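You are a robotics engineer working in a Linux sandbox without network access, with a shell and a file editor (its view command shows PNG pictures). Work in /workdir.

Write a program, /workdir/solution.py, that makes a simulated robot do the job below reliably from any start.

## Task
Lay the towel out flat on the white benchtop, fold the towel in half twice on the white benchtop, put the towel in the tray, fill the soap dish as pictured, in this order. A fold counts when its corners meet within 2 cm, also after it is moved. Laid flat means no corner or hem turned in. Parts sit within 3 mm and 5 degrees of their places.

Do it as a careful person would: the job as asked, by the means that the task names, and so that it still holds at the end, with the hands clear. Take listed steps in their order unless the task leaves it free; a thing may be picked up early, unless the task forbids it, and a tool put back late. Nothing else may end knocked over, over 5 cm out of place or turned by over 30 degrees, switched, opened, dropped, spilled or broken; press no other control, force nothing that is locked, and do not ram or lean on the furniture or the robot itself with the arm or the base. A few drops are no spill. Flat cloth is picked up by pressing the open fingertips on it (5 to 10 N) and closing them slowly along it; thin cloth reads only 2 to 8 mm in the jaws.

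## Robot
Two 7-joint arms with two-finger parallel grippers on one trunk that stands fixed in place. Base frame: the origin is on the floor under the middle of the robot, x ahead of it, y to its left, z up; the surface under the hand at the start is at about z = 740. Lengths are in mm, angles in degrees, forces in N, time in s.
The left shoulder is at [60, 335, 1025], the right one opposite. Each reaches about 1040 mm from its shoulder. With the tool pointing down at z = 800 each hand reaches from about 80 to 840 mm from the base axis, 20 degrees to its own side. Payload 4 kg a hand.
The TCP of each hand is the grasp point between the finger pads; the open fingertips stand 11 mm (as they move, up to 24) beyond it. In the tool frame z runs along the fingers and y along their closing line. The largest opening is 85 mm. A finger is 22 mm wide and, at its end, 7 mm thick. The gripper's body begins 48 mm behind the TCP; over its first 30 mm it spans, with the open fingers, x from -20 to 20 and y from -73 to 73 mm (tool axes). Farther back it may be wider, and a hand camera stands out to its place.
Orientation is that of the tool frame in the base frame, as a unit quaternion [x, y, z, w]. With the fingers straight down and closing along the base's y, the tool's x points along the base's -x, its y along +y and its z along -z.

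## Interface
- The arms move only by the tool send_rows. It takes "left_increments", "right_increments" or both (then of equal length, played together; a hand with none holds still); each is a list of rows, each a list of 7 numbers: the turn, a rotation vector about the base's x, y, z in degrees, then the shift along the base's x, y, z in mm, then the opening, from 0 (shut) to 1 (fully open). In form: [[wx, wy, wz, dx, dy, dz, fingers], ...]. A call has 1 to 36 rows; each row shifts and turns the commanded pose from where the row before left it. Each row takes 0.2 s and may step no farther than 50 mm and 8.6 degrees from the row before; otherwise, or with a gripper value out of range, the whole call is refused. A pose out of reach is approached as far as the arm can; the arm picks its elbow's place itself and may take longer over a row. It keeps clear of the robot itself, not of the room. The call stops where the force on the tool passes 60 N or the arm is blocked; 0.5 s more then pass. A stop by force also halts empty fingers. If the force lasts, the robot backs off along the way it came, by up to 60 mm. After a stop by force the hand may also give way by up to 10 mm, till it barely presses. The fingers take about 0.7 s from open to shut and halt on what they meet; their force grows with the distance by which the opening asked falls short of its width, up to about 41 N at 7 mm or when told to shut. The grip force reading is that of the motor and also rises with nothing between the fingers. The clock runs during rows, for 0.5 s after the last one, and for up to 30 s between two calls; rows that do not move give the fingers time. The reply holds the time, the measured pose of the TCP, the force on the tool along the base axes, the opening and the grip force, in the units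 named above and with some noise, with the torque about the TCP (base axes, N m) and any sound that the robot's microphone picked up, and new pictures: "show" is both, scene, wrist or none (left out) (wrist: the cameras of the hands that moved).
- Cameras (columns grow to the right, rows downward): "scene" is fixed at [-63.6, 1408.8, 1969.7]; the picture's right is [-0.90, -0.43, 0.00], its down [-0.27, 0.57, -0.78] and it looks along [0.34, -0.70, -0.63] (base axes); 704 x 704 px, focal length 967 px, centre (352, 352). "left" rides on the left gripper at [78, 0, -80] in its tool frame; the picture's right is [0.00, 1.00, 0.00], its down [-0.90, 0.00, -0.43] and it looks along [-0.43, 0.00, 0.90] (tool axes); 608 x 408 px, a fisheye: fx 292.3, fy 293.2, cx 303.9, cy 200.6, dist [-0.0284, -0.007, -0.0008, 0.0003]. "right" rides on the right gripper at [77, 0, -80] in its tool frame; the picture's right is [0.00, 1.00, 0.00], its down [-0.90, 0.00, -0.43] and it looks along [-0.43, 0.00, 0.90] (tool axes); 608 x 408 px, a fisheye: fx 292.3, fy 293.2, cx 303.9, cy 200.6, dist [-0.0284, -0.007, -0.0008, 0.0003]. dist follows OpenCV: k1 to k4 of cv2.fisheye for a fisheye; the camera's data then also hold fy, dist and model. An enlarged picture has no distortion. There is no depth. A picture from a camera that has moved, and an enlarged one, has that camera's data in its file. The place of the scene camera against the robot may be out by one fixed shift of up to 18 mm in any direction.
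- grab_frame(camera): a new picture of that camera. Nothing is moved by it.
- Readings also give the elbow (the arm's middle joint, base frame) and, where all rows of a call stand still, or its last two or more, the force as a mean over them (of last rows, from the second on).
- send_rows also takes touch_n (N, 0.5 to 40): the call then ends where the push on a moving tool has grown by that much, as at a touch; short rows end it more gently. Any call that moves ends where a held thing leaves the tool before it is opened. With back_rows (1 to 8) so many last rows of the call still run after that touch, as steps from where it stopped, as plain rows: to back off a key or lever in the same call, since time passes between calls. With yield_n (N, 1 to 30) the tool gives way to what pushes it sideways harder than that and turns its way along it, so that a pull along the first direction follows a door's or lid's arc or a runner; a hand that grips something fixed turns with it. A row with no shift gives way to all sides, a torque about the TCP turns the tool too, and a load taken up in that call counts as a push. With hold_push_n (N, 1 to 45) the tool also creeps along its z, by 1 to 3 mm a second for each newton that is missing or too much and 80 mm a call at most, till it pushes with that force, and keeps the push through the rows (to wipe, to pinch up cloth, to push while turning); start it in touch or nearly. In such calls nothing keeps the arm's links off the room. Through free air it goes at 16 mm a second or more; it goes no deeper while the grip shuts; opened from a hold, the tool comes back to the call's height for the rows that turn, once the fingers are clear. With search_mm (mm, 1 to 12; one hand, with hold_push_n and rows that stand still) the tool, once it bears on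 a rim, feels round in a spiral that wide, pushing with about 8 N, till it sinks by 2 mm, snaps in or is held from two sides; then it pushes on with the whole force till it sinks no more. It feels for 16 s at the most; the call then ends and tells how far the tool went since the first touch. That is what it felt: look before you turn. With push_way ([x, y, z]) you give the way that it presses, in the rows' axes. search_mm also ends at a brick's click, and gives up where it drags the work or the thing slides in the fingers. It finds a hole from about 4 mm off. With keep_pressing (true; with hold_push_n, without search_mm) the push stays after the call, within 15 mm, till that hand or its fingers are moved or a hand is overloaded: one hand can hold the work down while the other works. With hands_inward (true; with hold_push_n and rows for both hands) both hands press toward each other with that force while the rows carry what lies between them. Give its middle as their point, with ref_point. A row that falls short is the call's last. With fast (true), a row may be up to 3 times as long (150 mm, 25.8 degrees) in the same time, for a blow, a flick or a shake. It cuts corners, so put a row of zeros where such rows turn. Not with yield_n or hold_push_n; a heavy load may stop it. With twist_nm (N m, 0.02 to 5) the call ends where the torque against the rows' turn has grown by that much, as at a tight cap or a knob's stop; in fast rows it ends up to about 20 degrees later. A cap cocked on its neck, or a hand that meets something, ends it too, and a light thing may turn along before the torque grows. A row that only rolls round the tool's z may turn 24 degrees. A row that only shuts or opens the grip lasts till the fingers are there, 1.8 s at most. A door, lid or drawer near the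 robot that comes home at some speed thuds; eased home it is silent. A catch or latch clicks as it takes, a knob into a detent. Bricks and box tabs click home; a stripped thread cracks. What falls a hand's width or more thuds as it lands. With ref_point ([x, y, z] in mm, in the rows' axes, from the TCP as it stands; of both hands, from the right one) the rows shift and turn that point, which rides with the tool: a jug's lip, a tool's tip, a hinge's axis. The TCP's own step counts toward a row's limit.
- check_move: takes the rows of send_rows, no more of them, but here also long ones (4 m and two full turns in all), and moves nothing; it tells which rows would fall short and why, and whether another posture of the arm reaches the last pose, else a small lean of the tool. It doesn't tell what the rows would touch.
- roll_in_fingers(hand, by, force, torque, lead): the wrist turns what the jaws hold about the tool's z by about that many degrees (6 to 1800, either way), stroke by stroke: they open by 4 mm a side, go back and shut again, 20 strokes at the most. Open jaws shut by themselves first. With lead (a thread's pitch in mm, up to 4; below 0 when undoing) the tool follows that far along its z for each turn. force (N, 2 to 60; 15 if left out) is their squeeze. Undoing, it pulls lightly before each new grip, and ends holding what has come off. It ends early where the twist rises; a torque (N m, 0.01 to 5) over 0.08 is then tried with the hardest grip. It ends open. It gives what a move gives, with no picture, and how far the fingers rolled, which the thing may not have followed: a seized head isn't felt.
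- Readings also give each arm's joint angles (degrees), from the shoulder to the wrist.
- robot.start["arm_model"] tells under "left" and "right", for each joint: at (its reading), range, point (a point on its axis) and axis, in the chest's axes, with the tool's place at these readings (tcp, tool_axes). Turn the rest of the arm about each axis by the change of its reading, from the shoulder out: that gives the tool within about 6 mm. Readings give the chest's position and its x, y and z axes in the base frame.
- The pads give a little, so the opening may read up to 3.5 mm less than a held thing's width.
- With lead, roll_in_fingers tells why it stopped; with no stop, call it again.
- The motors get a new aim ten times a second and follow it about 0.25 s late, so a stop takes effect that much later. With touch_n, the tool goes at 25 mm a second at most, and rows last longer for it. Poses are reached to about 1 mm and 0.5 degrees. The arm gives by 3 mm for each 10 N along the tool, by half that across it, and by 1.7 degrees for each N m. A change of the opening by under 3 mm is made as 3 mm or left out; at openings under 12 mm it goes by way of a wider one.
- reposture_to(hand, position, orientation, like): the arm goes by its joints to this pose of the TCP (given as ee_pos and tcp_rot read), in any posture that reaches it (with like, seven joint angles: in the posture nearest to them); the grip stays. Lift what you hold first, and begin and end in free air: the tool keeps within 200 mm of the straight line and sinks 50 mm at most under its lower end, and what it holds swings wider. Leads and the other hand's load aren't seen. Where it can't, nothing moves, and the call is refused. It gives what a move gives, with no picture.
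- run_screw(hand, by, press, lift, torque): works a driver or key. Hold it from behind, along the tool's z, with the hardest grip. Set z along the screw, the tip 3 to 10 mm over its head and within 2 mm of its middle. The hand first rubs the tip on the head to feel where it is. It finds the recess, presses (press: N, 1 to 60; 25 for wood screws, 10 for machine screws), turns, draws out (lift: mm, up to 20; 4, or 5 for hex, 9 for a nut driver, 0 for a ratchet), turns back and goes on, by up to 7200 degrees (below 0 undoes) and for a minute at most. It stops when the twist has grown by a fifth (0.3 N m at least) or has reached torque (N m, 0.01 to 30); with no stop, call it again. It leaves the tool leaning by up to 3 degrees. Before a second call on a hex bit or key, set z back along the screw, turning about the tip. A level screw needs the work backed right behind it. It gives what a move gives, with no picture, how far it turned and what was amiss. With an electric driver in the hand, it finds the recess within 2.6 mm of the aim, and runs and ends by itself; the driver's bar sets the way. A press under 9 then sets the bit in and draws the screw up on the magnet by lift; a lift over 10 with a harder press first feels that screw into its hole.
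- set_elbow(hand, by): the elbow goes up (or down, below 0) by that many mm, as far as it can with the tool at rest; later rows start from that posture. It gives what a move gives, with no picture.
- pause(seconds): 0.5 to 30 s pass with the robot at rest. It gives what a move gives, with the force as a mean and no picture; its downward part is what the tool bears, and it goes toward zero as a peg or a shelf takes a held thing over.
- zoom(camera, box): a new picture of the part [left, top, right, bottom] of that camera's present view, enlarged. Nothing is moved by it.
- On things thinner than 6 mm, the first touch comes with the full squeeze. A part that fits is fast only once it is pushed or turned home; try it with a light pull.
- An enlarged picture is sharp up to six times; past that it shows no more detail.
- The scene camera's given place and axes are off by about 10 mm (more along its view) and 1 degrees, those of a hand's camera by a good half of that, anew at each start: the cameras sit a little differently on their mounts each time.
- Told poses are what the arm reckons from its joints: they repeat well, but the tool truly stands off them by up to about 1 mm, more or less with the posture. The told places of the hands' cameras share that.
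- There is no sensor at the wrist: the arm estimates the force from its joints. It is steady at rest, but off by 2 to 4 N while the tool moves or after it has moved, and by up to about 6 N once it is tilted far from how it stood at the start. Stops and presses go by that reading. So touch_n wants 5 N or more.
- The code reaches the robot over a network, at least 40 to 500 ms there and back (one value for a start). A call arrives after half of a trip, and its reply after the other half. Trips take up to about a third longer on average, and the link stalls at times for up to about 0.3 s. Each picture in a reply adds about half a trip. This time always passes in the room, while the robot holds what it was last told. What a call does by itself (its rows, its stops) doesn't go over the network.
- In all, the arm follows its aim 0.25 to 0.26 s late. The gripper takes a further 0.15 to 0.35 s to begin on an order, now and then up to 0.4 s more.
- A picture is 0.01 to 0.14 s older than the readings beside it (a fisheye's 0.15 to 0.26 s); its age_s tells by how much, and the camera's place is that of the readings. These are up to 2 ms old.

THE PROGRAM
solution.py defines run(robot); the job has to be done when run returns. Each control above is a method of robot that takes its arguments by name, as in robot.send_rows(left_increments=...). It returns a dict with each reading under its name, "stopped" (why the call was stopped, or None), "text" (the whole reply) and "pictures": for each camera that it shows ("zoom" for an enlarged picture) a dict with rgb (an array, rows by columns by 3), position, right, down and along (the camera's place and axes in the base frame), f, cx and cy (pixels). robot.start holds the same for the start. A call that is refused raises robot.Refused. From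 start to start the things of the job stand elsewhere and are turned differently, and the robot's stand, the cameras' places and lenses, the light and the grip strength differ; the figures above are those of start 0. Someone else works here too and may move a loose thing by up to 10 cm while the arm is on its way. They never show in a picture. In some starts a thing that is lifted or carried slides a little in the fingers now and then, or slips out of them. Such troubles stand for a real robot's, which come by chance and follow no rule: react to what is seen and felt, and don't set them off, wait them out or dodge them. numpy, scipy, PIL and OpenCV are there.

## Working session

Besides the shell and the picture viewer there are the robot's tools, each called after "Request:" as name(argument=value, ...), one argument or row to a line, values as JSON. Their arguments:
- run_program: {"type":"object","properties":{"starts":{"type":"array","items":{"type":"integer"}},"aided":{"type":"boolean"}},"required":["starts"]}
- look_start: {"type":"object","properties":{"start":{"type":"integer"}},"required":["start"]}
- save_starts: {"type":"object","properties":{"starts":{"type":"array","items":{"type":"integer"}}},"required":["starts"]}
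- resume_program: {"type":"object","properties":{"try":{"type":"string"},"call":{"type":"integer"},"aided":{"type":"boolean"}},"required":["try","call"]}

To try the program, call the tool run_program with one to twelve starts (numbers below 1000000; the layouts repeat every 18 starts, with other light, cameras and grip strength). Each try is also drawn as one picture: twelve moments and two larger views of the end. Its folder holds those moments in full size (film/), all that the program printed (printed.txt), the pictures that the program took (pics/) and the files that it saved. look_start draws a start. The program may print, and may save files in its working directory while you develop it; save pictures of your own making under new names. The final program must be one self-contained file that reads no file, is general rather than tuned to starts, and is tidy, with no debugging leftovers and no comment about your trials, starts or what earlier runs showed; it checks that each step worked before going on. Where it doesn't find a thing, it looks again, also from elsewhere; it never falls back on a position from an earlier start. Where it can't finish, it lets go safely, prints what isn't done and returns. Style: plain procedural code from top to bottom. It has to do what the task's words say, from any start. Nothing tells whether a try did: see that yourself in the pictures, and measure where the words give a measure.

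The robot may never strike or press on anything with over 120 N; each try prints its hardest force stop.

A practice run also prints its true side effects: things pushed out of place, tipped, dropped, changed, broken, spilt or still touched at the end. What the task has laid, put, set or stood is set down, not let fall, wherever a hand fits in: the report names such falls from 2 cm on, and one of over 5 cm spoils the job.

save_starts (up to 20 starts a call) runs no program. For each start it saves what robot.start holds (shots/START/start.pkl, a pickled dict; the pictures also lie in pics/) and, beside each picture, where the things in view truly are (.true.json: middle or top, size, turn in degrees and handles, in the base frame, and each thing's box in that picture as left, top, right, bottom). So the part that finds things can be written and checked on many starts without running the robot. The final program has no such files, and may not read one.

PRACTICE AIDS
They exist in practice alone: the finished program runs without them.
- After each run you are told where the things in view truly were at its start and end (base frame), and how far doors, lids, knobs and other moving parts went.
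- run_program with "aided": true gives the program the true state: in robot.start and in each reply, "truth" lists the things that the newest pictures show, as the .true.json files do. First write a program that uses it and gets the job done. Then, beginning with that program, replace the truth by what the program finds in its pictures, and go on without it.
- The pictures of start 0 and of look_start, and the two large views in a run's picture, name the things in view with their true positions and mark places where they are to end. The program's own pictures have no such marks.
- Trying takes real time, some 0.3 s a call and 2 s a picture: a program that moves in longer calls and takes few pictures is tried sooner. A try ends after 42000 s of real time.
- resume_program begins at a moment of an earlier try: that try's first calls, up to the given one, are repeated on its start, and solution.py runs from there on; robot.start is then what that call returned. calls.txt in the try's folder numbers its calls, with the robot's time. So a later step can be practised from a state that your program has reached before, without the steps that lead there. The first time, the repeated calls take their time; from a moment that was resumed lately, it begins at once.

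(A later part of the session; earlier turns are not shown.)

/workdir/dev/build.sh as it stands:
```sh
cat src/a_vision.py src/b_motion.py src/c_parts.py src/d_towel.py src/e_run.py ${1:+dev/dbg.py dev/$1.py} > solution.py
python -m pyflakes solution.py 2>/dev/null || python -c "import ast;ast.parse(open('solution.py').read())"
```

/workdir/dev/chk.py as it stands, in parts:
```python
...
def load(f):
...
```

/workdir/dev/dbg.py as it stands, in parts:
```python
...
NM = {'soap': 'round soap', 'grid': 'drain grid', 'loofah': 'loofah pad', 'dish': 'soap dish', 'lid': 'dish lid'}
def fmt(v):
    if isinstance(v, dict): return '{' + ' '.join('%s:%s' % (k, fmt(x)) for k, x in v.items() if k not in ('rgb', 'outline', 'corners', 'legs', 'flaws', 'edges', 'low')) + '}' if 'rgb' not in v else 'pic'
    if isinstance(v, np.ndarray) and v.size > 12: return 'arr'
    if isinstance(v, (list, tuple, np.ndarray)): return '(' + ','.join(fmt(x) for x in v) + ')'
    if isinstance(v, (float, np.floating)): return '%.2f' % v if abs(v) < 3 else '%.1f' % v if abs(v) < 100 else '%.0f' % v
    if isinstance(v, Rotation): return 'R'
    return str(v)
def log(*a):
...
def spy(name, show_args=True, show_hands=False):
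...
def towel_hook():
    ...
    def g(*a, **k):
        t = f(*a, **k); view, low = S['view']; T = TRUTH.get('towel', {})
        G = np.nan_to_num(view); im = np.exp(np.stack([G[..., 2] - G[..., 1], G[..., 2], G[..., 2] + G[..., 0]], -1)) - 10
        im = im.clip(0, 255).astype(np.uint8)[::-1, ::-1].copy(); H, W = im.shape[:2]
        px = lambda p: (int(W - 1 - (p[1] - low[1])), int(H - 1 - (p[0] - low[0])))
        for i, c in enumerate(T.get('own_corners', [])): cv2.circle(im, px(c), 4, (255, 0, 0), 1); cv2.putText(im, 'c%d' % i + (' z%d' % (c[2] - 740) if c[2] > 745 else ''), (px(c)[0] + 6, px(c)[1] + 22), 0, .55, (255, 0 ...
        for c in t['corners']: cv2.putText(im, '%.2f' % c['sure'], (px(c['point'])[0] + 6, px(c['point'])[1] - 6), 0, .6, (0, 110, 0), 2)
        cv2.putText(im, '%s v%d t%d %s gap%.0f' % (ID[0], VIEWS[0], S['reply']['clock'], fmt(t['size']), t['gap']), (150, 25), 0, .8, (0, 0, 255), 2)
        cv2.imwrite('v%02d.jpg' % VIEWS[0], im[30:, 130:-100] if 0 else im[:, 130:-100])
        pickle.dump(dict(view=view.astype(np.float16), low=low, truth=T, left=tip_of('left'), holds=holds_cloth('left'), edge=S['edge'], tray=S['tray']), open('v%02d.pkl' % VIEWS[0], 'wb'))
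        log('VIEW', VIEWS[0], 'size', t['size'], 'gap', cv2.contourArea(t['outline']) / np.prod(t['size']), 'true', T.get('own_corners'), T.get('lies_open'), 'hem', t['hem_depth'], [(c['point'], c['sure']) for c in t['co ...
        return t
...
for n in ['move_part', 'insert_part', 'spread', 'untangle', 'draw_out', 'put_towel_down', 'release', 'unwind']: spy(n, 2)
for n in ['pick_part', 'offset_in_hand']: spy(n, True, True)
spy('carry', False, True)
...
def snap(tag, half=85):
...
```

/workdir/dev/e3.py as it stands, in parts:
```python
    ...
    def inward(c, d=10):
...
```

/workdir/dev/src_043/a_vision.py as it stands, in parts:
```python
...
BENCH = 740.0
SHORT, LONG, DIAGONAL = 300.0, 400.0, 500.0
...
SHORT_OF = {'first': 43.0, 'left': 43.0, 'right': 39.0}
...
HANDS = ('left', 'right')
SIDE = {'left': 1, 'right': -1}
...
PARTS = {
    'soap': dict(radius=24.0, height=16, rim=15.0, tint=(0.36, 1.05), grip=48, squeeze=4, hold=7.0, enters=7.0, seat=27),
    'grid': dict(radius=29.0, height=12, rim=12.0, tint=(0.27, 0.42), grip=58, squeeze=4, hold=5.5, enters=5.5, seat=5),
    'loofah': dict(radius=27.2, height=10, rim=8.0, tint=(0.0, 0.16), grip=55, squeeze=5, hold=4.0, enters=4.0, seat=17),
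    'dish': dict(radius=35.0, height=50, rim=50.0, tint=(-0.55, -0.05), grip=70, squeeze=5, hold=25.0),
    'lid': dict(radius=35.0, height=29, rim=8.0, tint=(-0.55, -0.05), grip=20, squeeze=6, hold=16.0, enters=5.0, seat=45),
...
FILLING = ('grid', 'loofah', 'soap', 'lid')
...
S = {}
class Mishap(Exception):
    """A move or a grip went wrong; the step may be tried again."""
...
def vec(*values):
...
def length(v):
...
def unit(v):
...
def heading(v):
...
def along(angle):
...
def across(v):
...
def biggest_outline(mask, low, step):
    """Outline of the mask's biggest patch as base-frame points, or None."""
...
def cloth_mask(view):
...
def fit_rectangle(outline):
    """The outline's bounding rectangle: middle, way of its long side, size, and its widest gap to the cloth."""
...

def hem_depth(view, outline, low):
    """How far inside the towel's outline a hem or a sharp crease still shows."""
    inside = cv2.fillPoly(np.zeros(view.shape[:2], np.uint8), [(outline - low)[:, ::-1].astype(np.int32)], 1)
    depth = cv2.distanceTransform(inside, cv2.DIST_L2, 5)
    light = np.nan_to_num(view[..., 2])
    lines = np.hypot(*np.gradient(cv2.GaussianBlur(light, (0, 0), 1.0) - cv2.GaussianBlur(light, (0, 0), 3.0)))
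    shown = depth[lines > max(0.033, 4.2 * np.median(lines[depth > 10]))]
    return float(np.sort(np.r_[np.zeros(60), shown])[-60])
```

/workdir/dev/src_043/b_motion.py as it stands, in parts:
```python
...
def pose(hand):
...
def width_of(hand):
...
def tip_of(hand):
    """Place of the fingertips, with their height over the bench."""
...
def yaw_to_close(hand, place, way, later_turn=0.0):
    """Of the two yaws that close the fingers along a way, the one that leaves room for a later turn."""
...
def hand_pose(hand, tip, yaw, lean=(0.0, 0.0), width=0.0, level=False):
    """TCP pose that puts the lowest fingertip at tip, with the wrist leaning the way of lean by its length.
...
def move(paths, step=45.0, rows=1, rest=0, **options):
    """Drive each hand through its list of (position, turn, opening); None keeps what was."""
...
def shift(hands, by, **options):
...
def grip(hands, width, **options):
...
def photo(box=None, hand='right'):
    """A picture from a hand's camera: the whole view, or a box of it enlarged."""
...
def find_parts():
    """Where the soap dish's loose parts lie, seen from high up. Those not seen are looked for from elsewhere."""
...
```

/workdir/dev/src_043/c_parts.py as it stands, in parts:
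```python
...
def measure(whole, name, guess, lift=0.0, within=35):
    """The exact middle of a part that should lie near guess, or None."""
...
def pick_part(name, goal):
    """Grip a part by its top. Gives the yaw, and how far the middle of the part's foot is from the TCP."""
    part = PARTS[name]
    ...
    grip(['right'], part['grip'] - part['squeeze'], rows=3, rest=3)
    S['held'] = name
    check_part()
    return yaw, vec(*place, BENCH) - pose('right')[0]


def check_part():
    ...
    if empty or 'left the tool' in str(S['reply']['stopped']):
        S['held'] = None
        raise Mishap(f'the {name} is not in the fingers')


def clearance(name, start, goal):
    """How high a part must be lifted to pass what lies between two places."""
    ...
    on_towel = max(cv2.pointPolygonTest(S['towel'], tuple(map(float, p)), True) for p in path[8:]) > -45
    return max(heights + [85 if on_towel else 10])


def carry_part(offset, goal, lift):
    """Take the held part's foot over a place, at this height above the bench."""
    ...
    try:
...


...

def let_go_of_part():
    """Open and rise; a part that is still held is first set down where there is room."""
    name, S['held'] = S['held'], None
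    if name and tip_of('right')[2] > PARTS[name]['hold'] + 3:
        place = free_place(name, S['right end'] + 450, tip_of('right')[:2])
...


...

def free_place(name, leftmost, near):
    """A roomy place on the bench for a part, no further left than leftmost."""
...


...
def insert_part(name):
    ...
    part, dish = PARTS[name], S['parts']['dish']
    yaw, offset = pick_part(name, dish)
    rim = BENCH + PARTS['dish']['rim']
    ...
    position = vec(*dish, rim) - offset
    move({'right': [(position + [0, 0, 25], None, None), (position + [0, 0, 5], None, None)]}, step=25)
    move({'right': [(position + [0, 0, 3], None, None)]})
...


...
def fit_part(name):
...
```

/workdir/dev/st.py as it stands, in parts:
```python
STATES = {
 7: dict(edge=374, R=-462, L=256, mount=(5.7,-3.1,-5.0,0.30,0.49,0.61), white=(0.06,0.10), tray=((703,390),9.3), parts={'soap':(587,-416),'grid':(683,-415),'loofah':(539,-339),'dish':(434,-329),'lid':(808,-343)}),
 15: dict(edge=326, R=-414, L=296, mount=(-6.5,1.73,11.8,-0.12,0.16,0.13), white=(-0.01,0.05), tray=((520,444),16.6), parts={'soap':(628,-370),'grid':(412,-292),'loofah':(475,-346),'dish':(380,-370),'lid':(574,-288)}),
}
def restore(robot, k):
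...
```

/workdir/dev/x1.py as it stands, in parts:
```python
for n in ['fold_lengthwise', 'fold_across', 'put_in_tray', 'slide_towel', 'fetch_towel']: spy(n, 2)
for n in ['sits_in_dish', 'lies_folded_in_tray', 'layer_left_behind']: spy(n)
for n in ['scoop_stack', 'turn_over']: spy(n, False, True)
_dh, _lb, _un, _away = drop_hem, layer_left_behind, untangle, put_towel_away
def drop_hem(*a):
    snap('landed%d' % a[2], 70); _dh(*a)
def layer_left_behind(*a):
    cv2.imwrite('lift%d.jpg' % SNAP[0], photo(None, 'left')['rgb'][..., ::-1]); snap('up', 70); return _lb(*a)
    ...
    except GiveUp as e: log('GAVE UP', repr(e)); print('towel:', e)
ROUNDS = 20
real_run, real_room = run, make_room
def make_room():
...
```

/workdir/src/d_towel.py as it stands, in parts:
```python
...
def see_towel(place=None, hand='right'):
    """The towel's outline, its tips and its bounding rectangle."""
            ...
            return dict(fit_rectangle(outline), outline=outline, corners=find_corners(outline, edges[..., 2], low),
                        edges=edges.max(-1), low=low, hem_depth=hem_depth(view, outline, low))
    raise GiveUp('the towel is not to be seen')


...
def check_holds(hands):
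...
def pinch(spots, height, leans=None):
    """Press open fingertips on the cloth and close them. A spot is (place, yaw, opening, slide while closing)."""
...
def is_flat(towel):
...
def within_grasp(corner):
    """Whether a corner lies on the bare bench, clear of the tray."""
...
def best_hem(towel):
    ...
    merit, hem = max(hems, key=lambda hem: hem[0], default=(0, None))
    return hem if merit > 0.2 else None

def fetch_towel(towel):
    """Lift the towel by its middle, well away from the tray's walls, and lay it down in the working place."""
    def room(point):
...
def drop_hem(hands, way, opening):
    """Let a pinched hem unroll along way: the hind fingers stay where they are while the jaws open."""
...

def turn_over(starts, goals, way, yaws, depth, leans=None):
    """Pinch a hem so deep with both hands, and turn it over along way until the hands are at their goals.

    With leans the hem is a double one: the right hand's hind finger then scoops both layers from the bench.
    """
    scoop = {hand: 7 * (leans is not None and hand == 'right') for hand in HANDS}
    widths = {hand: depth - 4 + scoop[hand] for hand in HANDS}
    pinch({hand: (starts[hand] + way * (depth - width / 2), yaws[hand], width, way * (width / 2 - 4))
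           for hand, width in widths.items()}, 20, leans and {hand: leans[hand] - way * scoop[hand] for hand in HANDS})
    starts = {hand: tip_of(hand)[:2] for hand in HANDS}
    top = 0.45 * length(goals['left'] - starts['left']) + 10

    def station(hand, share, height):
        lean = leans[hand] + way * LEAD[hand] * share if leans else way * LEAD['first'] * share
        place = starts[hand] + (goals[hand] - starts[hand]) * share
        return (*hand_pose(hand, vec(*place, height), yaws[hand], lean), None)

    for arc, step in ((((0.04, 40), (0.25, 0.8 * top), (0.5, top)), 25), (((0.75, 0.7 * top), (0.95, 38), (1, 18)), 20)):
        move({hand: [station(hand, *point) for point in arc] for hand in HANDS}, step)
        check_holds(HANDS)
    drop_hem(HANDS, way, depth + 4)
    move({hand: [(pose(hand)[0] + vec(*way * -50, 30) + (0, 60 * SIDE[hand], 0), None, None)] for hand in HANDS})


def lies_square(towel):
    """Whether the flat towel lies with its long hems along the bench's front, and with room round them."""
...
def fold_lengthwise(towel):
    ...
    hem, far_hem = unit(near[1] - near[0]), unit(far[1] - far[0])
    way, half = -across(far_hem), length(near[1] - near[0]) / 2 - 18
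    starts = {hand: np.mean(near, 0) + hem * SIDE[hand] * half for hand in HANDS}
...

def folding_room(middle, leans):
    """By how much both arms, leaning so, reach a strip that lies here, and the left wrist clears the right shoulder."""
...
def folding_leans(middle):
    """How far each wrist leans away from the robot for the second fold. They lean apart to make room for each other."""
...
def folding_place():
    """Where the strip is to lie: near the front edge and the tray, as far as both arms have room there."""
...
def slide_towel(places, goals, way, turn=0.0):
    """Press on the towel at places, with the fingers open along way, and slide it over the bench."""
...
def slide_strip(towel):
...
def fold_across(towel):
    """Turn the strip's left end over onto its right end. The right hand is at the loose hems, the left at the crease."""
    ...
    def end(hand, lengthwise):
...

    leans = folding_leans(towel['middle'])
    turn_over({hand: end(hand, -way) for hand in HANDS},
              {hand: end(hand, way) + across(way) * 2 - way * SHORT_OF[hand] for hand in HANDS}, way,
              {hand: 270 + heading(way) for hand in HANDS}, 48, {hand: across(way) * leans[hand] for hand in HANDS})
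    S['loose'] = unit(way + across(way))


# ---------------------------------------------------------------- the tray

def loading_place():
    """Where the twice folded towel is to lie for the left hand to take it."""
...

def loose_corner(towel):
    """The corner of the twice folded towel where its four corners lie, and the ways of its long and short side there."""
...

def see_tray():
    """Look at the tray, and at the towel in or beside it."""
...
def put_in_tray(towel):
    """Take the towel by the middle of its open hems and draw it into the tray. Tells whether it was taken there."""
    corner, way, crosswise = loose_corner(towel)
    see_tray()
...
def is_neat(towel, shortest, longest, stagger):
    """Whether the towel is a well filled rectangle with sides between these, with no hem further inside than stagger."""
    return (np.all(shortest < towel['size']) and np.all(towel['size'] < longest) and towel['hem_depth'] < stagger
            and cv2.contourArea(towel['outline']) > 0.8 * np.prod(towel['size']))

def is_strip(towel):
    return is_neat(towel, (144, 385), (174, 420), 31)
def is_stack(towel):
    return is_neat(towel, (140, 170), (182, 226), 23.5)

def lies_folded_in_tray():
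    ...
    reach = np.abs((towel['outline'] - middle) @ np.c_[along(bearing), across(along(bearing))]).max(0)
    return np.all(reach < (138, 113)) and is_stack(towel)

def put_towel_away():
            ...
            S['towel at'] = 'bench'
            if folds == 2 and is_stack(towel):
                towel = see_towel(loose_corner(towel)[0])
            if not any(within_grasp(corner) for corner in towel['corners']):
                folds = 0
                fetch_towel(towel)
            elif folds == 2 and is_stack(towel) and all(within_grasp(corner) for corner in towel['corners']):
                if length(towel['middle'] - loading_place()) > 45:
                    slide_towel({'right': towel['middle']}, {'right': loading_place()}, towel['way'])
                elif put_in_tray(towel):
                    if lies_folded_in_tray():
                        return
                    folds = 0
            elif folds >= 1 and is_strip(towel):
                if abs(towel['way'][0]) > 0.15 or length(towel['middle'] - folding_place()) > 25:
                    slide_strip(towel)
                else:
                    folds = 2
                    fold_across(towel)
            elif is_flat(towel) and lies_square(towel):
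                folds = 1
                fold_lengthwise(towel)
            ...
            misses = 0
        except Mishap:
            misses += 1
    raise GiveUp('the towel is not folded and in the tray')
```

```bash
cd /workdir && grep -n "SHORT_OF\|SHEAR" dev/src_037/a_vision.py; tail -22 runs/043_start11/log.txt | cut -c1-330; tail -32 runs/043_start11/calls.txt | cut -c1-300
```

```text
17:SHORT_OF = {'first': 45.0, 'left': 43.0, 'right': 39.0}
18:SHEAR = 10.0  # The first fold is laid this far aside: the outer layer of the second has the longer way round.
 660.1 #226 VIEW 15 size (163,212) gap 0.91 true ((554,-213,743),(527,-223,770),(549,-233,758),(549,-226,747)) 0.26 hem 23.0 (((528,-21.0),0.64),((376,-47.2),0.54))
 660.1 #226 > slide_towel ({right:(462,-135)},{right:(424,82.7)},(0.10,-0.99))
 675.5 #232 VIEW 16 size (161,213) gap 0.91 true ((516,1.00,743),(491,-8.0,770),(512,-18.0,758),(511,-12.0,747)) 0.26 hem 21.0 (((493,195),0.56),((342,169),0.49))
 679.0 #234 VIEW 17 size (163,212) gap 0.91 true ((516,1.00,743),(491,-8.0,770),(512,-18.0,758),(511,-12.0,747)) 0.26 hem 22.0 (((492,194),0.60),((340,168),0.53))
 679.0 #234 > put_in_tray ({middle:(427,80.7) way:(0.09,-1.00) size:(163,212) gap:15.6 hem_depth:22.0})
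 683.0 #236 VIEW 18 size (162,212) gap 0.91 true ((516,1.00,743),(491,-8.0,770),(512,-18.0,758),(511,-12.0,747)) 0.26 hem 21.0 (((356,-35.6),0.42),((491,187),0.72),((338,161),0.49))
 703.1 #241 scoop_stack  -> None L(445,29.4,7.5) w13.6 F(0,-2,12) R(329,-581,339) w85.2 F(-2,0,0)
 705.6 #243 SNAP 3 up ((488,44.0,840),(475,86.0,877),(489,39.0,851),(489,43.0,847)) 0.18 L(441,68.9,82.3) w12.0 F(1,0,0) R(329,-581,339) w85.2 F(0,0,0) (34.0,34.2,-0.60,99.4,0.70,46.8,140) (-1.20,9.1,50.0,91.4,-6.9,82.8,52.0)
 705.6 #243 layer_left_behind ((517,-17.6),(0.09,-1.00),(1.00,0.09)) -> False 
 717.4 #246 SNAP 4 landed72 ((630,432,790),(593,412,825),(633,433,802),(631,434,796)) 0.21 L(615,382,31.6) w10.4 F(0,0,0) R(329,-581,339) w85.2 F(-1,0,0) (5.6,44.6,16.6,92.1,-16.8,37.8,92.3) (-1.30,9.1,50.0,91.4,-6.9,82.8,52.0)
 725.6 #250 VIEW 19 size (174,224) gap 0.90 true ((657,454,749),(661,434,772),(670,455,759),(669,454,752)) 0.26 hem 21.4 (((680,455),0.10),((459,416),0.11),((496,260),0.44))
 725.6 #250 lies_folded_in_tray () -> True 
 730.5 #252 > move_part (dish,(646,-150))
 736.7 #254 measure (pic,dish,(630,-422)) -> (631,-422) 
 745.0 #257 pick_part (dish,(646,-150)) -> (120,(1.32,0.21,-41.5)) L(563,415,322) w85.2 F(1,0,0) R(630,-422,25.2) w70.0 F(-1,1,1)
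 750.0 #259 !! move_part Mishap('something lies where the dish was to go') L(563,415,322) w85.2 F(2,0,0) R(645,-149,35.4) w69.2 F(-1,-1,1) (15.3,19.7,38.6,82.7,-17.9,70.0,24.7) (31.7,57.4,31.5,67.6,-29.6,62.6,-58.9)
 762.4 #265 > move_part (dish,(646,-150))
 768.6 #267 measure (pic,dish,(639,-436)) -> (640,-436) 
 776.9 #270 pick_part (dish,(646,-150)) -> (120,(0.32,-0.19,-41.4)) L(563,415,322) w85.2 F(0,0,0) R(640,-436,25.1) w70.0 F(-2,0,1)
 782.1 #272 !! move_part Mishap('something lies where the dish was to go') L(563,415,322) w85.2 F(0,0,-1) R(645,-148,35.1) w69.2 F(-3,0,2) (15.2,19.7,38.6,82.7,-17.9,70.0,24.7) (31.4,57.4,30.9,67.5,-29.0,62.5,-59.4)
 782.1 #273 STOP stopped in row 4 (right hand): the held thing left the tool; the commanded pose is now the measured one
 787.5 #274 END {soap dish:(649,-158,765) drain grid:(446,-382,746) loofah pad:(368,-422,745) round soap:(546,-374,748) dish lid:(377,-352,754)}
284 722.3 s send_rows
285 725.6 s send_rows
286 726.0 s grab_frame
287 726.6 s zoom
288 730.5 s send_rows
289 731.0 s grab_frame
290 731.5 s zoom
291 736.7 s send_rows
292 737.1 s grab_frame
293 737.7 s zoom
294 739.7 s send_rows
295 742.1 s send_rows
296 745.0 s send_rows
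297 748.6 s send_rows
298 750.0 s send_rows
299 753.2 s send_rows
300 755.2 s send_rows
301 757.7 s send_rows
302 759.1 s send_rows
303 762.4 s send_rows
304 762.8 s grab_frame
305 763.4 s zoom
306 768.6 s send_rows
307 769.0 s grab_frame
308 769.8 s zoom
309 771.8 s send_rows
310 774.1 s send_rows
311 776.9 s send_rows
312 780.6 s send_rows
313 782.1 s send_rows
314 783.6 s send_rows
315 787.5 s send_rows
```

```bash
cd /workdir && python - <<'E'
import re
def sub(path, old, new):
    s=open(path).read(); assert s.count(old)==1, (path, old, s.count(old)); open(path,'w').write(s.replace(old,new))
def cut(path, start, end, new):
    s=open(path).read(); i=s.index(start); j=s.index(end,i) if end else len(s); open(path,'w').write(s[:i]+new+s[j:])
A,B,C,D,E=('src/'+n for n in ('a_vision.py','b_motion.py','c_parts.py','d_towel.py','e_run.py'))
cut(A,"SHORT_OF = ","DOWN = ","""SHORT_OF = {'first': {'left': 47.0, 'right': 42.0}, 'second': {'left': 41.0, 'right': 35.0}}
SHEAR = 8.0  # The first fold is laid this far aside: the outer layer of the second has the longer way round.
LEAD = {'left': 0.0, 'right': 8.0}  # How far a wrist leans the way of the second fold by its end.
MEET = 19.0  # How far apart the corners of a fold may be seen.
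ROUNDS = 50
""")
sub(A,"grip=55, squeeze=5, hold=4.0, enters=4.0","grip=52, squeeze=6, hold=4.5, enters=4.0")
cut(A,"def hem_depth",None,'''def filled(outline, low, shape):
    return cv2.fillPoly(np.zeros(shape, np.uint8), [(outline - low)[:, ::-1].astype(np.int32)], 1)


def sharp_slopes(light, blur):
    """Slopes of the brightness, without its soft shading."""
    return np.stack(np.gradient(cv2.GaussianBlur(light, (0, 0), 1.0) - cv2.GaussianBlur(light, (0, 0), blur)), -1)


def hem_depth(towel):
    """How far inside the towel's outline a hem or a sharp crease still shows."""
    depth = cv2.distanceTransform(filled(towel['outline'], towel['low'], towel['light'].shape), cv2.DIST_L2, 5)
    lines = np.linalg.norm(sharp_slopes(towel['light'], 3.0), axis=-1)
    shown = depth[lines > max(0.033, 4.2 * np.median(lines[depth > 10]))]
    return float(np.sort(np.r_[np.zeros(60), shown])[-60])


def corner_spread(towel, corner, u, v):
    """How far apart the layers end at a corner whose sides run out along u and v.

    The outer layers show as tips of the outline, the top one as the innermost pair of edges that brighten inward.
    """
    near = towel['outline'][np.linalg.norm(towel['outline'] - corner, axis=1) < 45]
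    if not len(near):
        return 45.0
    tips = [near[(near @ way).argmax()] for way in (2.5 * u + v, u + v, u + 2.5 * v)]
    inside = filled(towel['outline'], towel['low'], towel['light'].shape)
    rim = 0.07 * np.stack(np.gradient(cv2.GaussianBlur(inside.astype(np.float32), (0, 0), 1.0)), -1)
    edges = np.where(cv2.erode(inside, np.ones((7, 7), np.uint8))[..., None], sharp_slopes(towel['light'], 4.0), rim)
    places = np.array([tips[1] - a * u - b * v for a in range(-8, 36) for b in range(-8, 36)])

    def edge_from_places(way, inward):
        cells = (places[:, None] + np.arange(3, 40, 2)[:, None] * way - towel['low']).astype(np.float32)
        return np.clip(cv2.remap(edges, cells[..., 1], cells[..., 0], cv2.INTER_LINEAR) @ inward, -0.012, 0.019).mean(1)

    fit = np.min([np.max([edge_from_places(slant * b - a, -b) for slant in np.linspace(-0.36, 0.36, 13)], 0)
                  for a, b in ((u, v), (v, u))], 0)
    top = min(places[fit >= min(0.012, fit.max())], key=lambda place: place @ (u + v)) + 2 * (u + v)
    return max(length(a - b) for a in tips + [top] for b in tips)
''')
# ---- parts
cut(C,"    S['held'] = name\n    check_part()","def clearance",'''    S['held'], S['foot'] = name, vec(*place, BENCH) - pose('right')[0]
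    check_part()
    return yaw


def check_part():
    """A part keeps the jaws wider than asked for as long as it is between them."""
    if S['reply']['stopped']:
        grip(['right'], S['asked']['right'], rows=2, rest=3, touch_n=30)
    if width_of('right') < S['asked']['right'] + 1.0:
        name, S['held'] = S['held'], None
        raise Mishap(f'the {name} is not in the fingers')


def foot_of_part():
    """Where the middle of the held part's foot is, with its height over the bench."""
    return pose('right')[0] + S['foot'] - [0, 0, BENCH]


''')
sub(C,'''"""Grip a part by its top. Gives the yaw, and how far the middle of the part's foot is from the TCP."""''','''"""Grip a part by its top, with a yaw that also suits the goal. Gives that yaw."""''')
sub(C,"85 if on_towel else 10]","85 if on_towel else 14]")
cut(C,"def carry_part","def free_place",'''def carry_part(goal, lift):
    """Take the held part's foot over a place, at this height above the bench."""
    foot = foot_of_part()
    top = max(foot[2], lift)
    path = (vec(*foot[:2], top), vec(*goal, top), vec(*goal, lift))
    try:
        move({'right': [(pose('right')[0] + point - foot, None, None) for point in path]}, step=25)
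    finally:
        check_part()


def find_in_hand():
    """See where the held part really sits in the fingers; it may have slid or been lost."""
    foot = foot_of_part()
    place = measure(photo(), S['held'], foot[:2], foot[2], 12)
    if place is None:
        raise Mishap(f"the {S['held']} is not seen in the fingers")
    S['foot'][:2] += place - foot[:2]


def let_go_of_part():
    S['held'] = None
    grip(['right'], min(85, width_of('right') + 14), rows=2, rest=2)
    shift(['right'], vec(0, 0, max(0, 100 - tip_of('right')[2])), step=30)


def put_part_down(goal, lift):
    """Carry the held part to a place on the bench, lower it until it stands, and let go."""
    carry_part(goal, lift)
    for _ in range(2):
        if foot_of_part()[2] > 3:
            shift(['right'], vec(0, 0, -foot_of_part()[2]), step=5, touch_n=8)
    if foot_of_part()[2] > 20:
        check_part()
        raise Mishap(f"something lies where the {S['held']} was to go")
    S['parts'][S['held']] = goal
    let_go_of_part()


def move_part(name, goal):
    pick_part(name, goal)
    put_part_down(goal, clearance(name, S['parts'][name], goal))


def empty_hand():
    """After a mishap: a part that is still held is set down where there is room."""
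    for tries in range(3):
        with suppress(Mishap):
            if S['held']:
                put_part_down(free_place(S['held'], S['right end'] + 450, foot_of_part()[:2] - 70 * tries), 90)
            else:
                let_go_of_part()
            return


''')
s=open(C).read()
s=s.replace("        except Mishap:\n            let_go_of_part()","        except Mishap:\n            empty_hand()"); open(C,'w').write(s)
cut(C,"    yaw, offset = pick_part(name, dish)","    move({'right': [(position + [0, 0, 25]",'''    yaw = pick_part(name, dish)
    rim = PARTS['dish']['rim']
    carry_part(dish + 78 * along(yaw), rim + 30)
    dish = measure(photo(), 'dish', dish)
    if dish is None:
        raise Mishap('the dish is not where it was')
    S['parts']['dish'] = dish
    find_in_hand()
    position = vec(*dish, BENCH + rim) - S['foot']
''')
sub(C,"    S['held'] = None\n    let_go_of_part()\n\n\ndef sits","    let_go_of_part()\n\n\ndef sits")
sub(E,"            let_go_of_part()","            empty_hand()")
# ---- towel
sub(D,"low=low, hem_depth=hem_depth(view, outline, low))","light=np.nan_to_num(view[..., 2]), low=low)")
sub(D,"towel['hem_depth'] < stagger","hem_depth(towel) < stagger")
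cut(D,"def turn_over","def lies_square",'''def turn_over(starts, goals, way, yaws, depth, leans=None):
    """Pinch a hem so deep with both hands, and turn it over along way until the hands are at their goals.

    With leans the hem is a double one: the right hand's hind finger then scoops both layers from the bench.
    """
    scoop = {hand: 7 * (leans is not None and hand == 'right') for hand in HANDS}
    widths = {hand: depth - 4 + scoop[hand] for hand in HANDS}
    pinch({hand: (starts[hand] + way * (depth - width / 2), yaws[hand], width, way * (width / 2 - 4))
           for hand, width in widths.items()}, 20, leans and {hand: leans[hand] - way * scoop[hand] for hand in HANDS})
    starts = {hand: tip_of(hand)[:2] for hand in HANDS}
    top = 0.45 * length(goals['left'] - starts['left']) + 10

    def station(hand, share, height):
        lean = leans[hand] + way * LEAD[hand] * share if leans else vec(0, 0)
        place = starts[hand] + (goals[hand] - starts[hand]) * share
        return (*hand_pose(hand, vec(*place, height), yaws[hand], lean, level=not leans), None)

    for arc, step in ((((0.04, 40), (0.25, 0.8 * top), (0.5, top)), 25), (((0.75, 0.7 * top), (0.95, 38), (1, 18)), 20)):
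        move({hand: [station(hand, *point) for point in arc] for hand in HANDS}, step)
        check_holds(HANDS)


''')
cut(D,"    way, half = -across(far_hem)","def folding_room",'''    way = -across(far_hem)
    half, far_half = length(near[1] - near[0]) / 2 - 18, max(length(far[1] - far[0]), LONG - 8) / 2 - 20
    starts = {hand: np.mean(near, 0) + hem * SIDE[hand] * half for hand in HANDS}
    goals = {hand: np.mean(far, 0) + far_hem * (SIDE[hand] * far_half - SHEAR) - way * SHORT_OF['first'][hand]
             for hand in HANDS}
    turn_over(starts, goals, way, {hand: yaw_to_close(hand, starts[hand], way) for hand in HANDS}, 40)
    grip(HANDS, 34, rows=5, rest=1)
    move({hand: [(pose(hand)[0] - pose(hand)[1].apply([0, 0, 60]), None, None)] for hand in HANDS}, 12)
    move({hand: [(pose(hand)[0] + vec(-40, 40 * SIDE[hand], 50), None, None)] for hand in HANDS})


''')
cut(D,"    leans = folding_leans(towel['middle'])\n    turn_over","# ---------------------------------------------------------------- the tray",'''    leans = folding_leans(towel['middle'])
    S['loose'] = unit(way + across(way))
    turn_over({hand: end(hand, -way) for hand in HANDS},
              {hand: end(hand, way) - way * SHORT_OF['second'][hand] for hand in HANDS}, way,
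              {hand: 270 + heading(way) for hand in HANDS}, 48, {hand: across(way) * leans[hand] for hand in HANDS})
    drop_hem(HANDS, way, 52)
    move({hand: [(pose(hand)[0] + vec(*(-60 * way - 15 * SIDE[hand] * across(way)), 30), None, None)] for hand in HANDS})


''')
cut(D,"def loose_corner","def see_tray",'''def corner_toward(towel, way):
    """The corner of the folded towel that lies this way from its middle, and the ways of its long and short side there."""
    u, v = (side * np.sign(side @ way) for side in (towel['way'], across(towel['way'])))
    return towel['middle'] + u * towel['size'][1] / 2 + v * towel['size'][0] / 2, u, v


def corners_meet(towel, way):
    return corner_spread(towel, *corner_toward(towel, way)) < MEET


def ends_meet(towel):
    """Look straight down on each end of the strip: whether the two corners there meet."""
    return all(corners_meet(see_towel(corner_toward(towel, way)[0]), way) for way in (vec(1, 1), vec(1, -1)))


''')
sub(D,"corner, way, crosswise = loose_corner(towel)","corner, way, crosswise = corner_toward(towel, S['loose'])")
sub(D,"return np.all(reach < (138, 113)) and is_stack(towel)","return np.all(reach < (138, 113)) and is_stack(towel) and corners_meet(towel, S['loose'])")
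cut(D,"            if folds == 2 and is_stack(towel):\n","            elif is_flat(towel) and lies_square",'''            if folds == 2 and is_stack(towel):
                towel = see_towel(corner_toward(towel, S['loose'])[0])
                folds = 2 * corners_meet(towel, S['loose'])
            if not any(within_grasp(corner) for corner in towel['corners']):
                folds = 0
                fetch_towel(towel)
            elif folds == 2 and is_stack(towel) and all(within_grasp(corner) for corner in towel['corners']):
                if length(towel['middle'] - loading_place()) > 45:
                    slide_towel({'right': towel['middle']}, {'right': loading_place()}, towel['way'])
                elif put_in_tray(towel):
                    if lies_folded_in_tray():
                        return
                    folds = 0
            elif folds >= 1 and is_strip(towel) and ends_meet(towel):
                if abs(towel['way'][0]) > 0.15 or length(towel['middle'] - folding_place()) > 25:
                    slide_strip(towel)
                else:
                    folds = 2
                    fold_across(towel)
''')
E
grep -n "hem = best_hem" -B3 -A6 src/d_towel.py; python dev/story.py 043 | cut -c1-600
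```

```text
547-                fold_lengthwise(towel)
548-            else:
549-                folds = 0
550:                hem = best_hem(towel)
551-                if hem:
552-                    spread(hem, {hand: corner['point'] for hand, corner in hem.items()})
553-                else:
554-                    untangle(towel, misses)
555-            misses = 0
556-        except Mishap:
043_start10 m m m !!loofah is not in fingers; m m v0(0.28) U v1(0.42) v2(0.50) S v3(0.48) S v4(0.48) S v5(0.48) S v6(0.47) S v7(0.47) U v8(0.34) v9(0.31) v10(0.39) v11(0.50) S v12(0.49) U v13(0.36) v14(0.54) S v15(0.98) S v16(1.00) 
   F1 v17[156x413 f0.94 11,-19,z16 0,-8,z10] slide v18[154x412 f0.95 12,-18,z17 -1,-8,z10] F2 v19[155x205 f0.95 MAX22 -19,0,z35 3,-6,z16 0,-8,z9] v20(0.26) slide v21[155x205 f0.96 MAX21 -18,0,z35 3,-6,z16 0,-8,z9] v22(0.26) TRAY v23[155x205 f0.96 MAX21 -18,0,z35 3,-6,z16 0,-8,z9] v24(0.26) m i i i i
043_start11 m m m m v0(0.28) U v1(0.45) v2(0.49) S v3(0.93) S v4(0.96) S v5(1.00) 
   F1 v6[151x413 f0.93 -45,-17,z34 4,-13,z10] U v7(0.36) v8(0.35) v9(0.38) v10(0.54) S v11(0.98) 
   F1 v12[160x411 f0.91 -19,15,z3 -7,-14,z11] slide v13[159x410 f0.92 -19,14,z3 -6,-13,z11] F2 v14[157x211 f0.93 MAX28 -27,-10,z30 -5,-20,z18 -5,-13,z7] v15(0.26) slide v16[161x213 f0.91 MAX26 -25,-9,z30 -4,-19,z18 -5,-13,z7] v17(0.26) TRAY v18[162x212 f0.91 MAX26 -25,-9,z30 -4,-19,z18 -5,-13,z7] v19(0.26) m !!something lies where dish was to go; m !!something lies where dish was to go;
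043_start12 m m !!loofah is not in fingers; m !!loofah is not in fingers; m m v0(0.27) U v1(0.39) v2(0.46) v3(0.54) S v4(0.98) S v5(0.94) S v6(0.92) S v7(0.98) 
   F1 v8[156x409 f0.93 17,-21,z4 3,1,z9] slide v9[156x408 f0.93 16,-22,z4 3,1,z9] F2 v10[157x204 f0.94 MAX19 -16,-4,z33 -2,0,z17 3,0,z8] v11(0.25) slide v12[160x197 f0.95 MAX18 -14,-3,z33 -1,1,z17 4,1,z8] v13(0.25) TRAY v14[163x204 f0.92 MAX18 -14,-3,z33 -1,1,z17 4,1,z8] v15(0.26) m i i i i
043_start13 m m !!loofah is not in fingers; m !!loofah is not in fingers; m !!loofah is not in fingers; m !!loofah is not in fingers; m !!loofah is not in fingers; m !!loofah is not in fingers; m !!loofah is not in fingers; m m m v0(0.30) U v1(0.39) v2(0.48) S v3(0.97) 
   F1 v4[156x413 f0.92 13,-9,z5 -3,-15,z9] slide v5[154x413 f0.94 13,-9,z5 -6,-15,z10] F2 v6[154x209 f0.96 MAX15 -11,-5,z32 -1,-14,z17 -5,-15,z10] v7(0.27) slide v8[157x206 f0.94 MAX15 -12,-4,z31 -2,-13,z18 -6,-14,z10] v9(0.26) TRAY v10[155x208 f0.94 MAX15 -12,-4,z31 -2,-13,z18 -6,-14,z10] v11(0.26) m i !!grid did not go into dish; NOTSEEN i i !!loofah is not in fingers; NOTSEEN i !!loofah is not in fingers; NOTSEEN i !!loofah is not in fingers; NOTSEEN i !!loofah is not in fingers; NOTSEEN i !!loofah is not in fingers; NOTSEEN i !!loofah is not in fingers; NOTSEEN
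043_start14 m !!dish is not in fingers; m m v0(0.30) U v1(0.32) v2(0.50) S v3(0.97) 
   F1 v4[157x413 f0.92 -24,16,z3 0,-20,z5] slide v5[157x412 f0.93 -24,16,z3 -1,-19,z6] F2 v6[163x210 f0.92 MAX32 -28,-17,z27 1,-14,z25 -2,-19,z5] v7(0.27) U v8(0.32) v9(0.35) v10(0.39) !!right hand does not hold towel; v11(0.27) U v12(0.27) v13(0.34) v14(0.55) S v15(0.85) U v16(0.45) v17(0.35) S v18(0.82) U v19(0.44) v20(0.36) S v21(0.93) S v22(0.98) 
   F1 v23[156x406 f0.95 5,-19,z13 1,-2,z13] slide v24[156x405 f0.95 4,-19,z13 0,-1,z13] F2 v25[166x204 f0.92 MAX2 -1,-1,z30 0,-1,z15 1,0,z9] v26(0.26) slide v27[165x201 f0.93 MAX2 0,-1,z30 1,-1,z15 2,-1,z9] v28(0.25) TRAY v29[166x205 f0.92 MAX2 0,-1,z30 1,-1,z15 2,-1,z9] v30(0.26) v31(0.26) TRAY v32[164x204 f0.93 MAX6 0,-4,z23 -1,-3,z14 -1,-6,z8] v33(0.26) m i i i i
043_start15 m m m m v0(0.29) U v1(0.40) v2(0.52) S v3(0.91) S v4(0.98) 
   F1 v5[153x412 f0.95 -49,-21,z27 -6,-3,z21] U v6(0.37) v7(0.55) S v8(0.85) U v9(0.51) v10(0.58) S v11(0.93) S v12(0.94) S v13(0.99) 
   F1 v14[151x422 f0.92 -47,-9,z16 -63,-10,z17] U v15(0.43) v16(0.48) v17(0.61) S v18(0.98) 
   F1 v19[159x412 f0.92 11,-13,z12 3,-10,z6] slide v20[158x408 f0.94 12,-12,z12 3,-9,z6] F2 v21[156x213 f0.94 MAX25 -12,9,z38 4,-11,z12 2,-10,z7] v22(0.26) i i i i
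043_start16 m m m m v0(0.28) U v1(0.42) v2(0.52) S v3(0.76) S v4(0.97) 
   F1 v5[155x412 f0.93 20,-21,z6 0,-11,z7] slide v6[154x411 f0.94 20,-21,z6 0,-11,z7] F2 v7[156x209 f0.93 MAX22 -18,-14,z30 1,-13,z18 0,-11,z8] v8(0.26) slide v9[158x203 f0.94 MAX22 -17,-14,z30 1,-13,z18 0,-11,z8] v10(0.26) TRAY v11[158x209 f0.93 MAX22 -17,-14,z30 1,-13,z18 0,-11,z8] v12(0.26) m i i i i
043_start17 m m m v0(0.27) U v1(0.38) v2(0.41) v3(0.45) v4(0.56) S v5(0.98) S v6(0.98) 
   F1 v7[157x414 f0.93 22,-19,z6 4,-8,z9] slide v8[156x414 f0.94 22,-20,z7 4,-8,z9] F2 !!left out of reach; v9[163x206 f0.92 MAX27 -22,-7,z30 5,-9,z19 4,-9,z8]
043_start2 m m m m !!lid is not in fingers; v0(0.28) U v1(0.33) !!right hand does not hold towel; v2(0.24) U v3(0.19) v4(0.42) v5(0.48) v6(0.57) S v7(0.99) 
   F1 v8[145x421 f0.92 -38,-16,z29 -62,-15,z24] U v9(0.40) v10(0.44) v11(0.41) S v12(0.71) U v13(0.35) v14(0.46) S v15(0.91) S v16(0.97) 
   F1 v17[152x416 f0.92 -52,-9,z21 -62,1,z18] U v18(0.37) v19(0.44) v20(0.49) v21(0.53) i i i i
043_start4 m m m v0(0.27) U v1(0.44) v2(0.38) v3(0.47) S v4(0.99) 
   F1 v5[152x413 f0.93 4,-14,z18 -69,-7,z32] S v6(0.51) U !!left stopped in row 3 (left han; v7(0.50) U v8(0.42) v9(0.34) v10(0.38) !!right hand does not hold towel; v11(0.23) U v12(0.25) v13(0.36) v14(0.34) v15(0.38) S v16(0.64) U v17(0.39) v18(0.36) S v19(0.93) S v20(0.96) S v21(0.98) 
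   F1 v22[154x408 f0.94 5,-14,z14 -3,-10,z13] slide v23[151x409 f0.94 5,-14,z14 -4,-10,z13] F2 v24[157x210 f0.91 MAX20 -2,-6,z25 -7,-19,z16 -3,-10,z10] v25(0.26) slide v26[157x210 f0.91 MAX20 -1,-5,z25 -7,-19,z16 -3,-10,z10] v27(0.26) TRAY v28[160x209 f0.89 MAX20 -1,-5,z25 -7,-19,z16 -3,-10,z10] v29(0.26) i i !!loofah is not in fingers; NOTSEEN i !!loofah is not in fingers; NOTSEEN i i i
043_start5 m m m v0(0.28) U v1(0.52) v2(0.49) S v3(1.00) 
   F1 v4[157x409 f0.92 17,-17,z13 4,-11,z8] slide v5[154x409 f0.94 18,-17,z12 4,-11,z9] F2 v6[159x204 f0.94 MAX25 -21,-5,z31 4,-8,z16 4,-11,z9] v7(0.26) slide v8[161x203 f0.94 MAX24 -20,-4,z31 4,-7,z16 4,-10,z9] v9(0.26) TRAY v10[160x202 f0.94 MAX24 -20,-4,z31 4,-7,z16 4,-10,z9] v11(0.26) m i !!grid is not in fingers; NOTSEEN i i !!loofah is not in fingers; NOTSEEN i i i
043_start7 m m !!soap is not in fingers; m m m v0(0.28) U v1(0.37) v2(0.54) S v3(0.97) 
   F1 v4[154x408 f0.94 5,-16,z10 -2,-11,z7] slide v5[150x407 f0.96 4,-16,z10 -4,-12,z7] F2 v6[158x211 f0.93 MAX14 -4,-12,z28 -3,-14,z17 -4,-12,z8] v7(0.26) slide v8[157x205 f0.94 MAX14 -3,-12,z28 -3,-14,z17 -3,-12,z8] v9(0.26) TRAY v10[154x211 f0.66 MAX14 -3,-12,z28 -3,-14,z17 -3,-12,z8] v11(0.26) m i i i i
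```

```bash
cd /workdir && cat > dev/ed.py <<'E'
def sub(path, old, new):
    s=open(path).read(); assert s.count(old)==1, (path, old, s.count(old)); open(path,'w').write(s.replace(old,new))
def cut(path, start, end, new):
    s=open(path).read(); i=s.index(start); j=s.index(end,i) if end else len(s); open(path,'w').write(s[:i]+new+s[j:])
A,B,C,D,E=('/workdir/src/'+n for n in ('a_vision.py','b_motion.py','c_parts.py','d_towel.py','e_run.py'))
E
python - <<'E'
exec(open('dev/ed.py').read())
sub(D,"15 * SIDE[hand] * across(way)","20 * SIDE[hand] * across(way)")
sub(D,"                folds = 2 * corners_meet(towel, S['loose'])\n","                if not corners_meet(towel, S['loose']):\n                    folds = 0\n")
sub(D,"is_strip(towel) and ends_meet(towel):","is_strip(towel):")
sub(D,"""                else:
                    folds = 2
                    fold_across(towel)
""","""                elif ends_meet(towel):
                    folds = 2
                    fold_across(towel)
                else:
                    folds = 0
""")
sub(D,"    return hem if merit > 0.2 else None","    return hem if merit > 0.2 and cv2.contourArea(towel['outline']) > 0.65 * SHORT * LONG else None")
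sub('dev/dbg.py',"t['hem_depth']","hem_depth(t)")
sub('dev/dbg.py',"'edges', 'low')","'edges', 'low', 'light')")
sub('dev/dbg.py',"['pick_part', 'offset_in_hand']","['pick_part', 'find_in_hand', 'put_part_down']")
sub('dev/x1.py',"> 760","> 1400")
sub('dev/x1.py',"ROUNDS = 20\n","")
sub('dev/x1.py',"['sits_in_dish', ","['corners_meet', 'sits_in_dish', ")
sub('dev/x1.py',"def drop_hem(*a):\n    snap('landed%d' % a[2], 70); _dh(*a)\n","_to, _cs = turn_over, corner_spread\ndef turn_over(*a):\n    _to(*a); snap('landed', 70)\ndef corner_spread(*a):\n    r = _cs(*a); log('SPREAD', r); return r\n")
E
sh dev/build.sh; cat > dev/t1.py <<'E'
import sys,re,glob,pickle,time
exec(open('solution.py').read())
for f in ['043_start5/v07','043_start5/v11','043_start13/v07','043_start14/v26','043_start16/v12','043_start12/v11']:
    d=pickle.load(open('runs/'+f+'.pkl','rb')); view=d['view'].astype(np.float32); low=d['low']
    outline=biggest_outline(cloth_mask(cv2.GaussianBlur(view,(0,0),1.0)),low,1.0)
    t=dict(fit_rectangle(outline),outline=outline,low=low,light=np.nan_to_num(view[...,2]))
    c=np.array(d['truth']['own_corners'])[:,:2].mean(0); t0=time.time()
    print(f,corner_spread(t,*corner_toward(t,c-t['middle'])),hem_depth(t),time.time()-t0)
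E
python dev/t1.py; sed -n '/^def pick_part/,/^def free_place/p' src/c_parts.py; cat dev/x8b.py
```

```text
043_start5/v07 27.166155414412245 22.0 0.05434870719909668
043_start5/v11 25.826254246778998 23.181396484375 0.05281853675842285
043_start13/v07 14.317821063276353 22.0 0.04693436622619629
043_start14/v26 4.495608477828463 17.0 0.053063392639160156
043_start16/v12 21.14214635463008 18.378297805786133 0.049555301666259766
043_start12/v11 19.026297590440524 14.5906982421875 0.049451589584350586
def pick_part(name, goal):
    """Grip a part by its top, with a yaw that also suits the goal. Gives that yaw."""
    part = PARTS[name]
    yaw, turn = best_grip(name, [S['parts'][name], goal])
    wide = min(part['grip'] + 16, 85)
    place = measure(hover_camera(S['parts'][name], yaw, 110, wide), name, S['parts'][name])
    if place is None:
        raise Mishap(f'the {name} is not where it was')
    S['parts'][name] = place
    fingers = turn.apply([0, 0, finger_reach(part['grip'])])
    position = vec(*place, BENCH + part['hold']) - fingers
    move({'right': [(position + [0, 0, 95], turn, wide), (position + [0, 0, 56 - part['hold']], turn, wide)]})
    if move({'right': [(position, turn, wide)]}, step=5, touch_n=10):
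        raise Mishap(f'the fingers met something beside the {name}')
    grip(['right'], part['grip'] - part['squeeze'], rows=3, rest=3)
    S['held'], S['foot'] = name, vec(*place, BENCH) - pose('right')[0]
    check_part()
    return yaw


def check_part():
    """A part keeps the jaws wider than asked for as long as it is between them."""
    if S['reply']['stopped']:
        grip(['right'], S['asked']['right'], rows=2, rest=3, touch_n=30)
    if width_of('right') < S['asked']['right'] + 1.0:
        name, S['held'] = S['held'], None
        raise Mishap(f'the {name} is not in the fingers')


def foot_of_part():
    """Where the middle of the held part's foot is, with its height over the bench."""
    return pose('right')[0] + S['foot'] - [0, 0, BENCH]


def clearance(name, start, goal):
    """How high a part must be lifted to pass what lies between two places."""
    path = np.linspace(start, goal, 40)
    heights = [PARTS[other]['height'] + 12 for other, place in S['parts'].items() if other != name
               and np.linalg.norm(path - place, axis=1).min() < PARTS[name]['radius'] + PARTS[other]['radius'] + 16]
    on_towel = max(cv2.pointPolygonTest(S['towel'], tuple(map(float, p)), True) for p in path[8:]) > -45
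    return max(heights + [85 if on_towel else 14])


def carry_part(goal, lift):
    """Take the held part's foot over a place, at this height above the bench."""
    foot = foot_of_part()
    top = max(foot[2], lift)
    path = (vec(*foot[:2], top), vec(*goal, top), vec(*goal, lift))
    try:
        move({'right': [(pose('right')[0] + point - foot, None, None) for point in path]}, step=25)
    finally:
        check_part()


def find_in_hand():
    """See where the held part really sits in the fingers; it may have slid or been lost."""
    foot = foot_of_part()
    place = measure(photo(), S['held'], foot[:2], foot[2], 12)
    if place is None:
        raise Mishap(f"the {S['held']} is not seen in the fingers")
    S['foot'][:2] += place - foot[:2]


def let_go_of_part():
    S['held'] = None
    grip(['right'], min(85, width_of('right') + 14), rows=2, rest=2)
    shift(['right'], vec(0, 0, max(0, 100 - tip_of('right')[2])), step=30)


def put_part_down(goal, lift):
    """Carry the held part to a place on the bench, lower it until it stands, and let go."""
    carry_part(goal, lift)
    for _ in range(2):
        if foot_of_part()[2] > 3:
            shift(['right'], vec(0, 0, -foot_of_part()[2]), step=5, touch_n=8)
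    if foot_of_part()[2] > 20:
        check_part()
        raise Mishap(f"something lies where the {S['held']} was to go")
    S['parts'][S['held']] = goal
    let_go_of_part()


def move_part(name, goal):
    pick_part(name, goal)
    put_part_down(goal, clearance(name, S['parts'][name], goal))


def empty_hand():
    """After a mishap: a part that is still held is set down where there is room."""
    for tries in range(3):
        with suppress(Mishap):
            if S['held']:
                put_part_down(free_place(S['held'], S['right end'] + 450, foot_of_part()[:2] - 70 * tries), 90)
            else:
                let_go_of_part()
            return


def free_place(name, leftmost, near):
STATES[13] = dict(edge=326, R=-562, L=91, mount=(5.4,1.04,1.78,0.33,-0.11,0.45), white=(-0.01,0.04), tray=((543,259),-30.7), parts={'soap':(577,-503),'grid':(433,-280),'loofah':(660,-409),'dish':(442,-520),'lid':(571,-374)})
def say(tag):
    r = S['reply']; log(tag, 'w', r['right_width'], 'g', r['right_grip_force'], 'tip', tip_of('right'), 'F', r['right_ft_force'], r['stopped'])
def pic(tag):
    p = photo(); cv2.imwrite('p_%s.jpg' % tag, p['rgb'][..., ::-1]); log('   true', TRUTH['loofah pad']['centre'], TRUTH['loofah pad'].get('size'))
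def run(robot):
    restore(robot, 13); S['asked']['right'] = 71.0
    say('start'); here = pose('right')[0]
    for width in (50, 50, 46, 42):
        move({'right': [(here, None, 71)]}, rest=2)
        S['reply'] = S['robot'].send_rows(right_increments=[[0] * 6 + [(71 + (width - 71) * k / 3) / 85] for k in (1, 2, 3, 3, 3, 3)]); S['asked']['right'] = width
        say('grip %d' % width); pic('a%d' % width)
        grip(['right'], width, rows=3); say('again')
        shift(['right'], vec(0, 0, 15), step=15); say('lifted')
        shift(['right'], vec(-60, 0, 0), step=25); say('moved'); pic('b%d' % width)
        shift(['right'], vec(60, 0, 0), step=25); say('back')
        move({'right': [(here, None, None)]}, 5); say('down')
```

```bash
cd /workdir && python - <<'E'
exec(open('dev/ed.py').read())
sub(D,"(182, 226), 23.5)","(182, 226), 34)")
E
cat > dev/x9b.py <<'E'
STATES[13] = dict(edge=326, R=-562, L=91, mount=(5.4,1.04,1.78,0.33,-0.11,0.45), white=(-0.01,0.04), tray=((543,259),-30.7), parts={'soap':(577,-503),'grid':(433,-280),'loofah':(660,-409),'dish':(442,-520),'lid':(571,-374)})
spy('sits_in_dish'); spy('check_part', False, True)
def run(robot):
    restore(robot, 13); S['asked']['right'] = 71.0
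    shift(['right'], vec(0, 0, 100)); see_towel(); find_parts()
    move_part('loofah', free_place('loofah', -400, S['parts']['loofah']))
    find_parts()
    for name in FILLING: fit_part(name)
    log('END', {n: t.get('centre', t.get('middle', t.get('top'))) for n, t in TRUTH.items() if n in NM.values()})
E
cat dev/st.py dev/x9b.py > dev/x9.py; sh dev/build.sh x9
```

```text
(no output)
```

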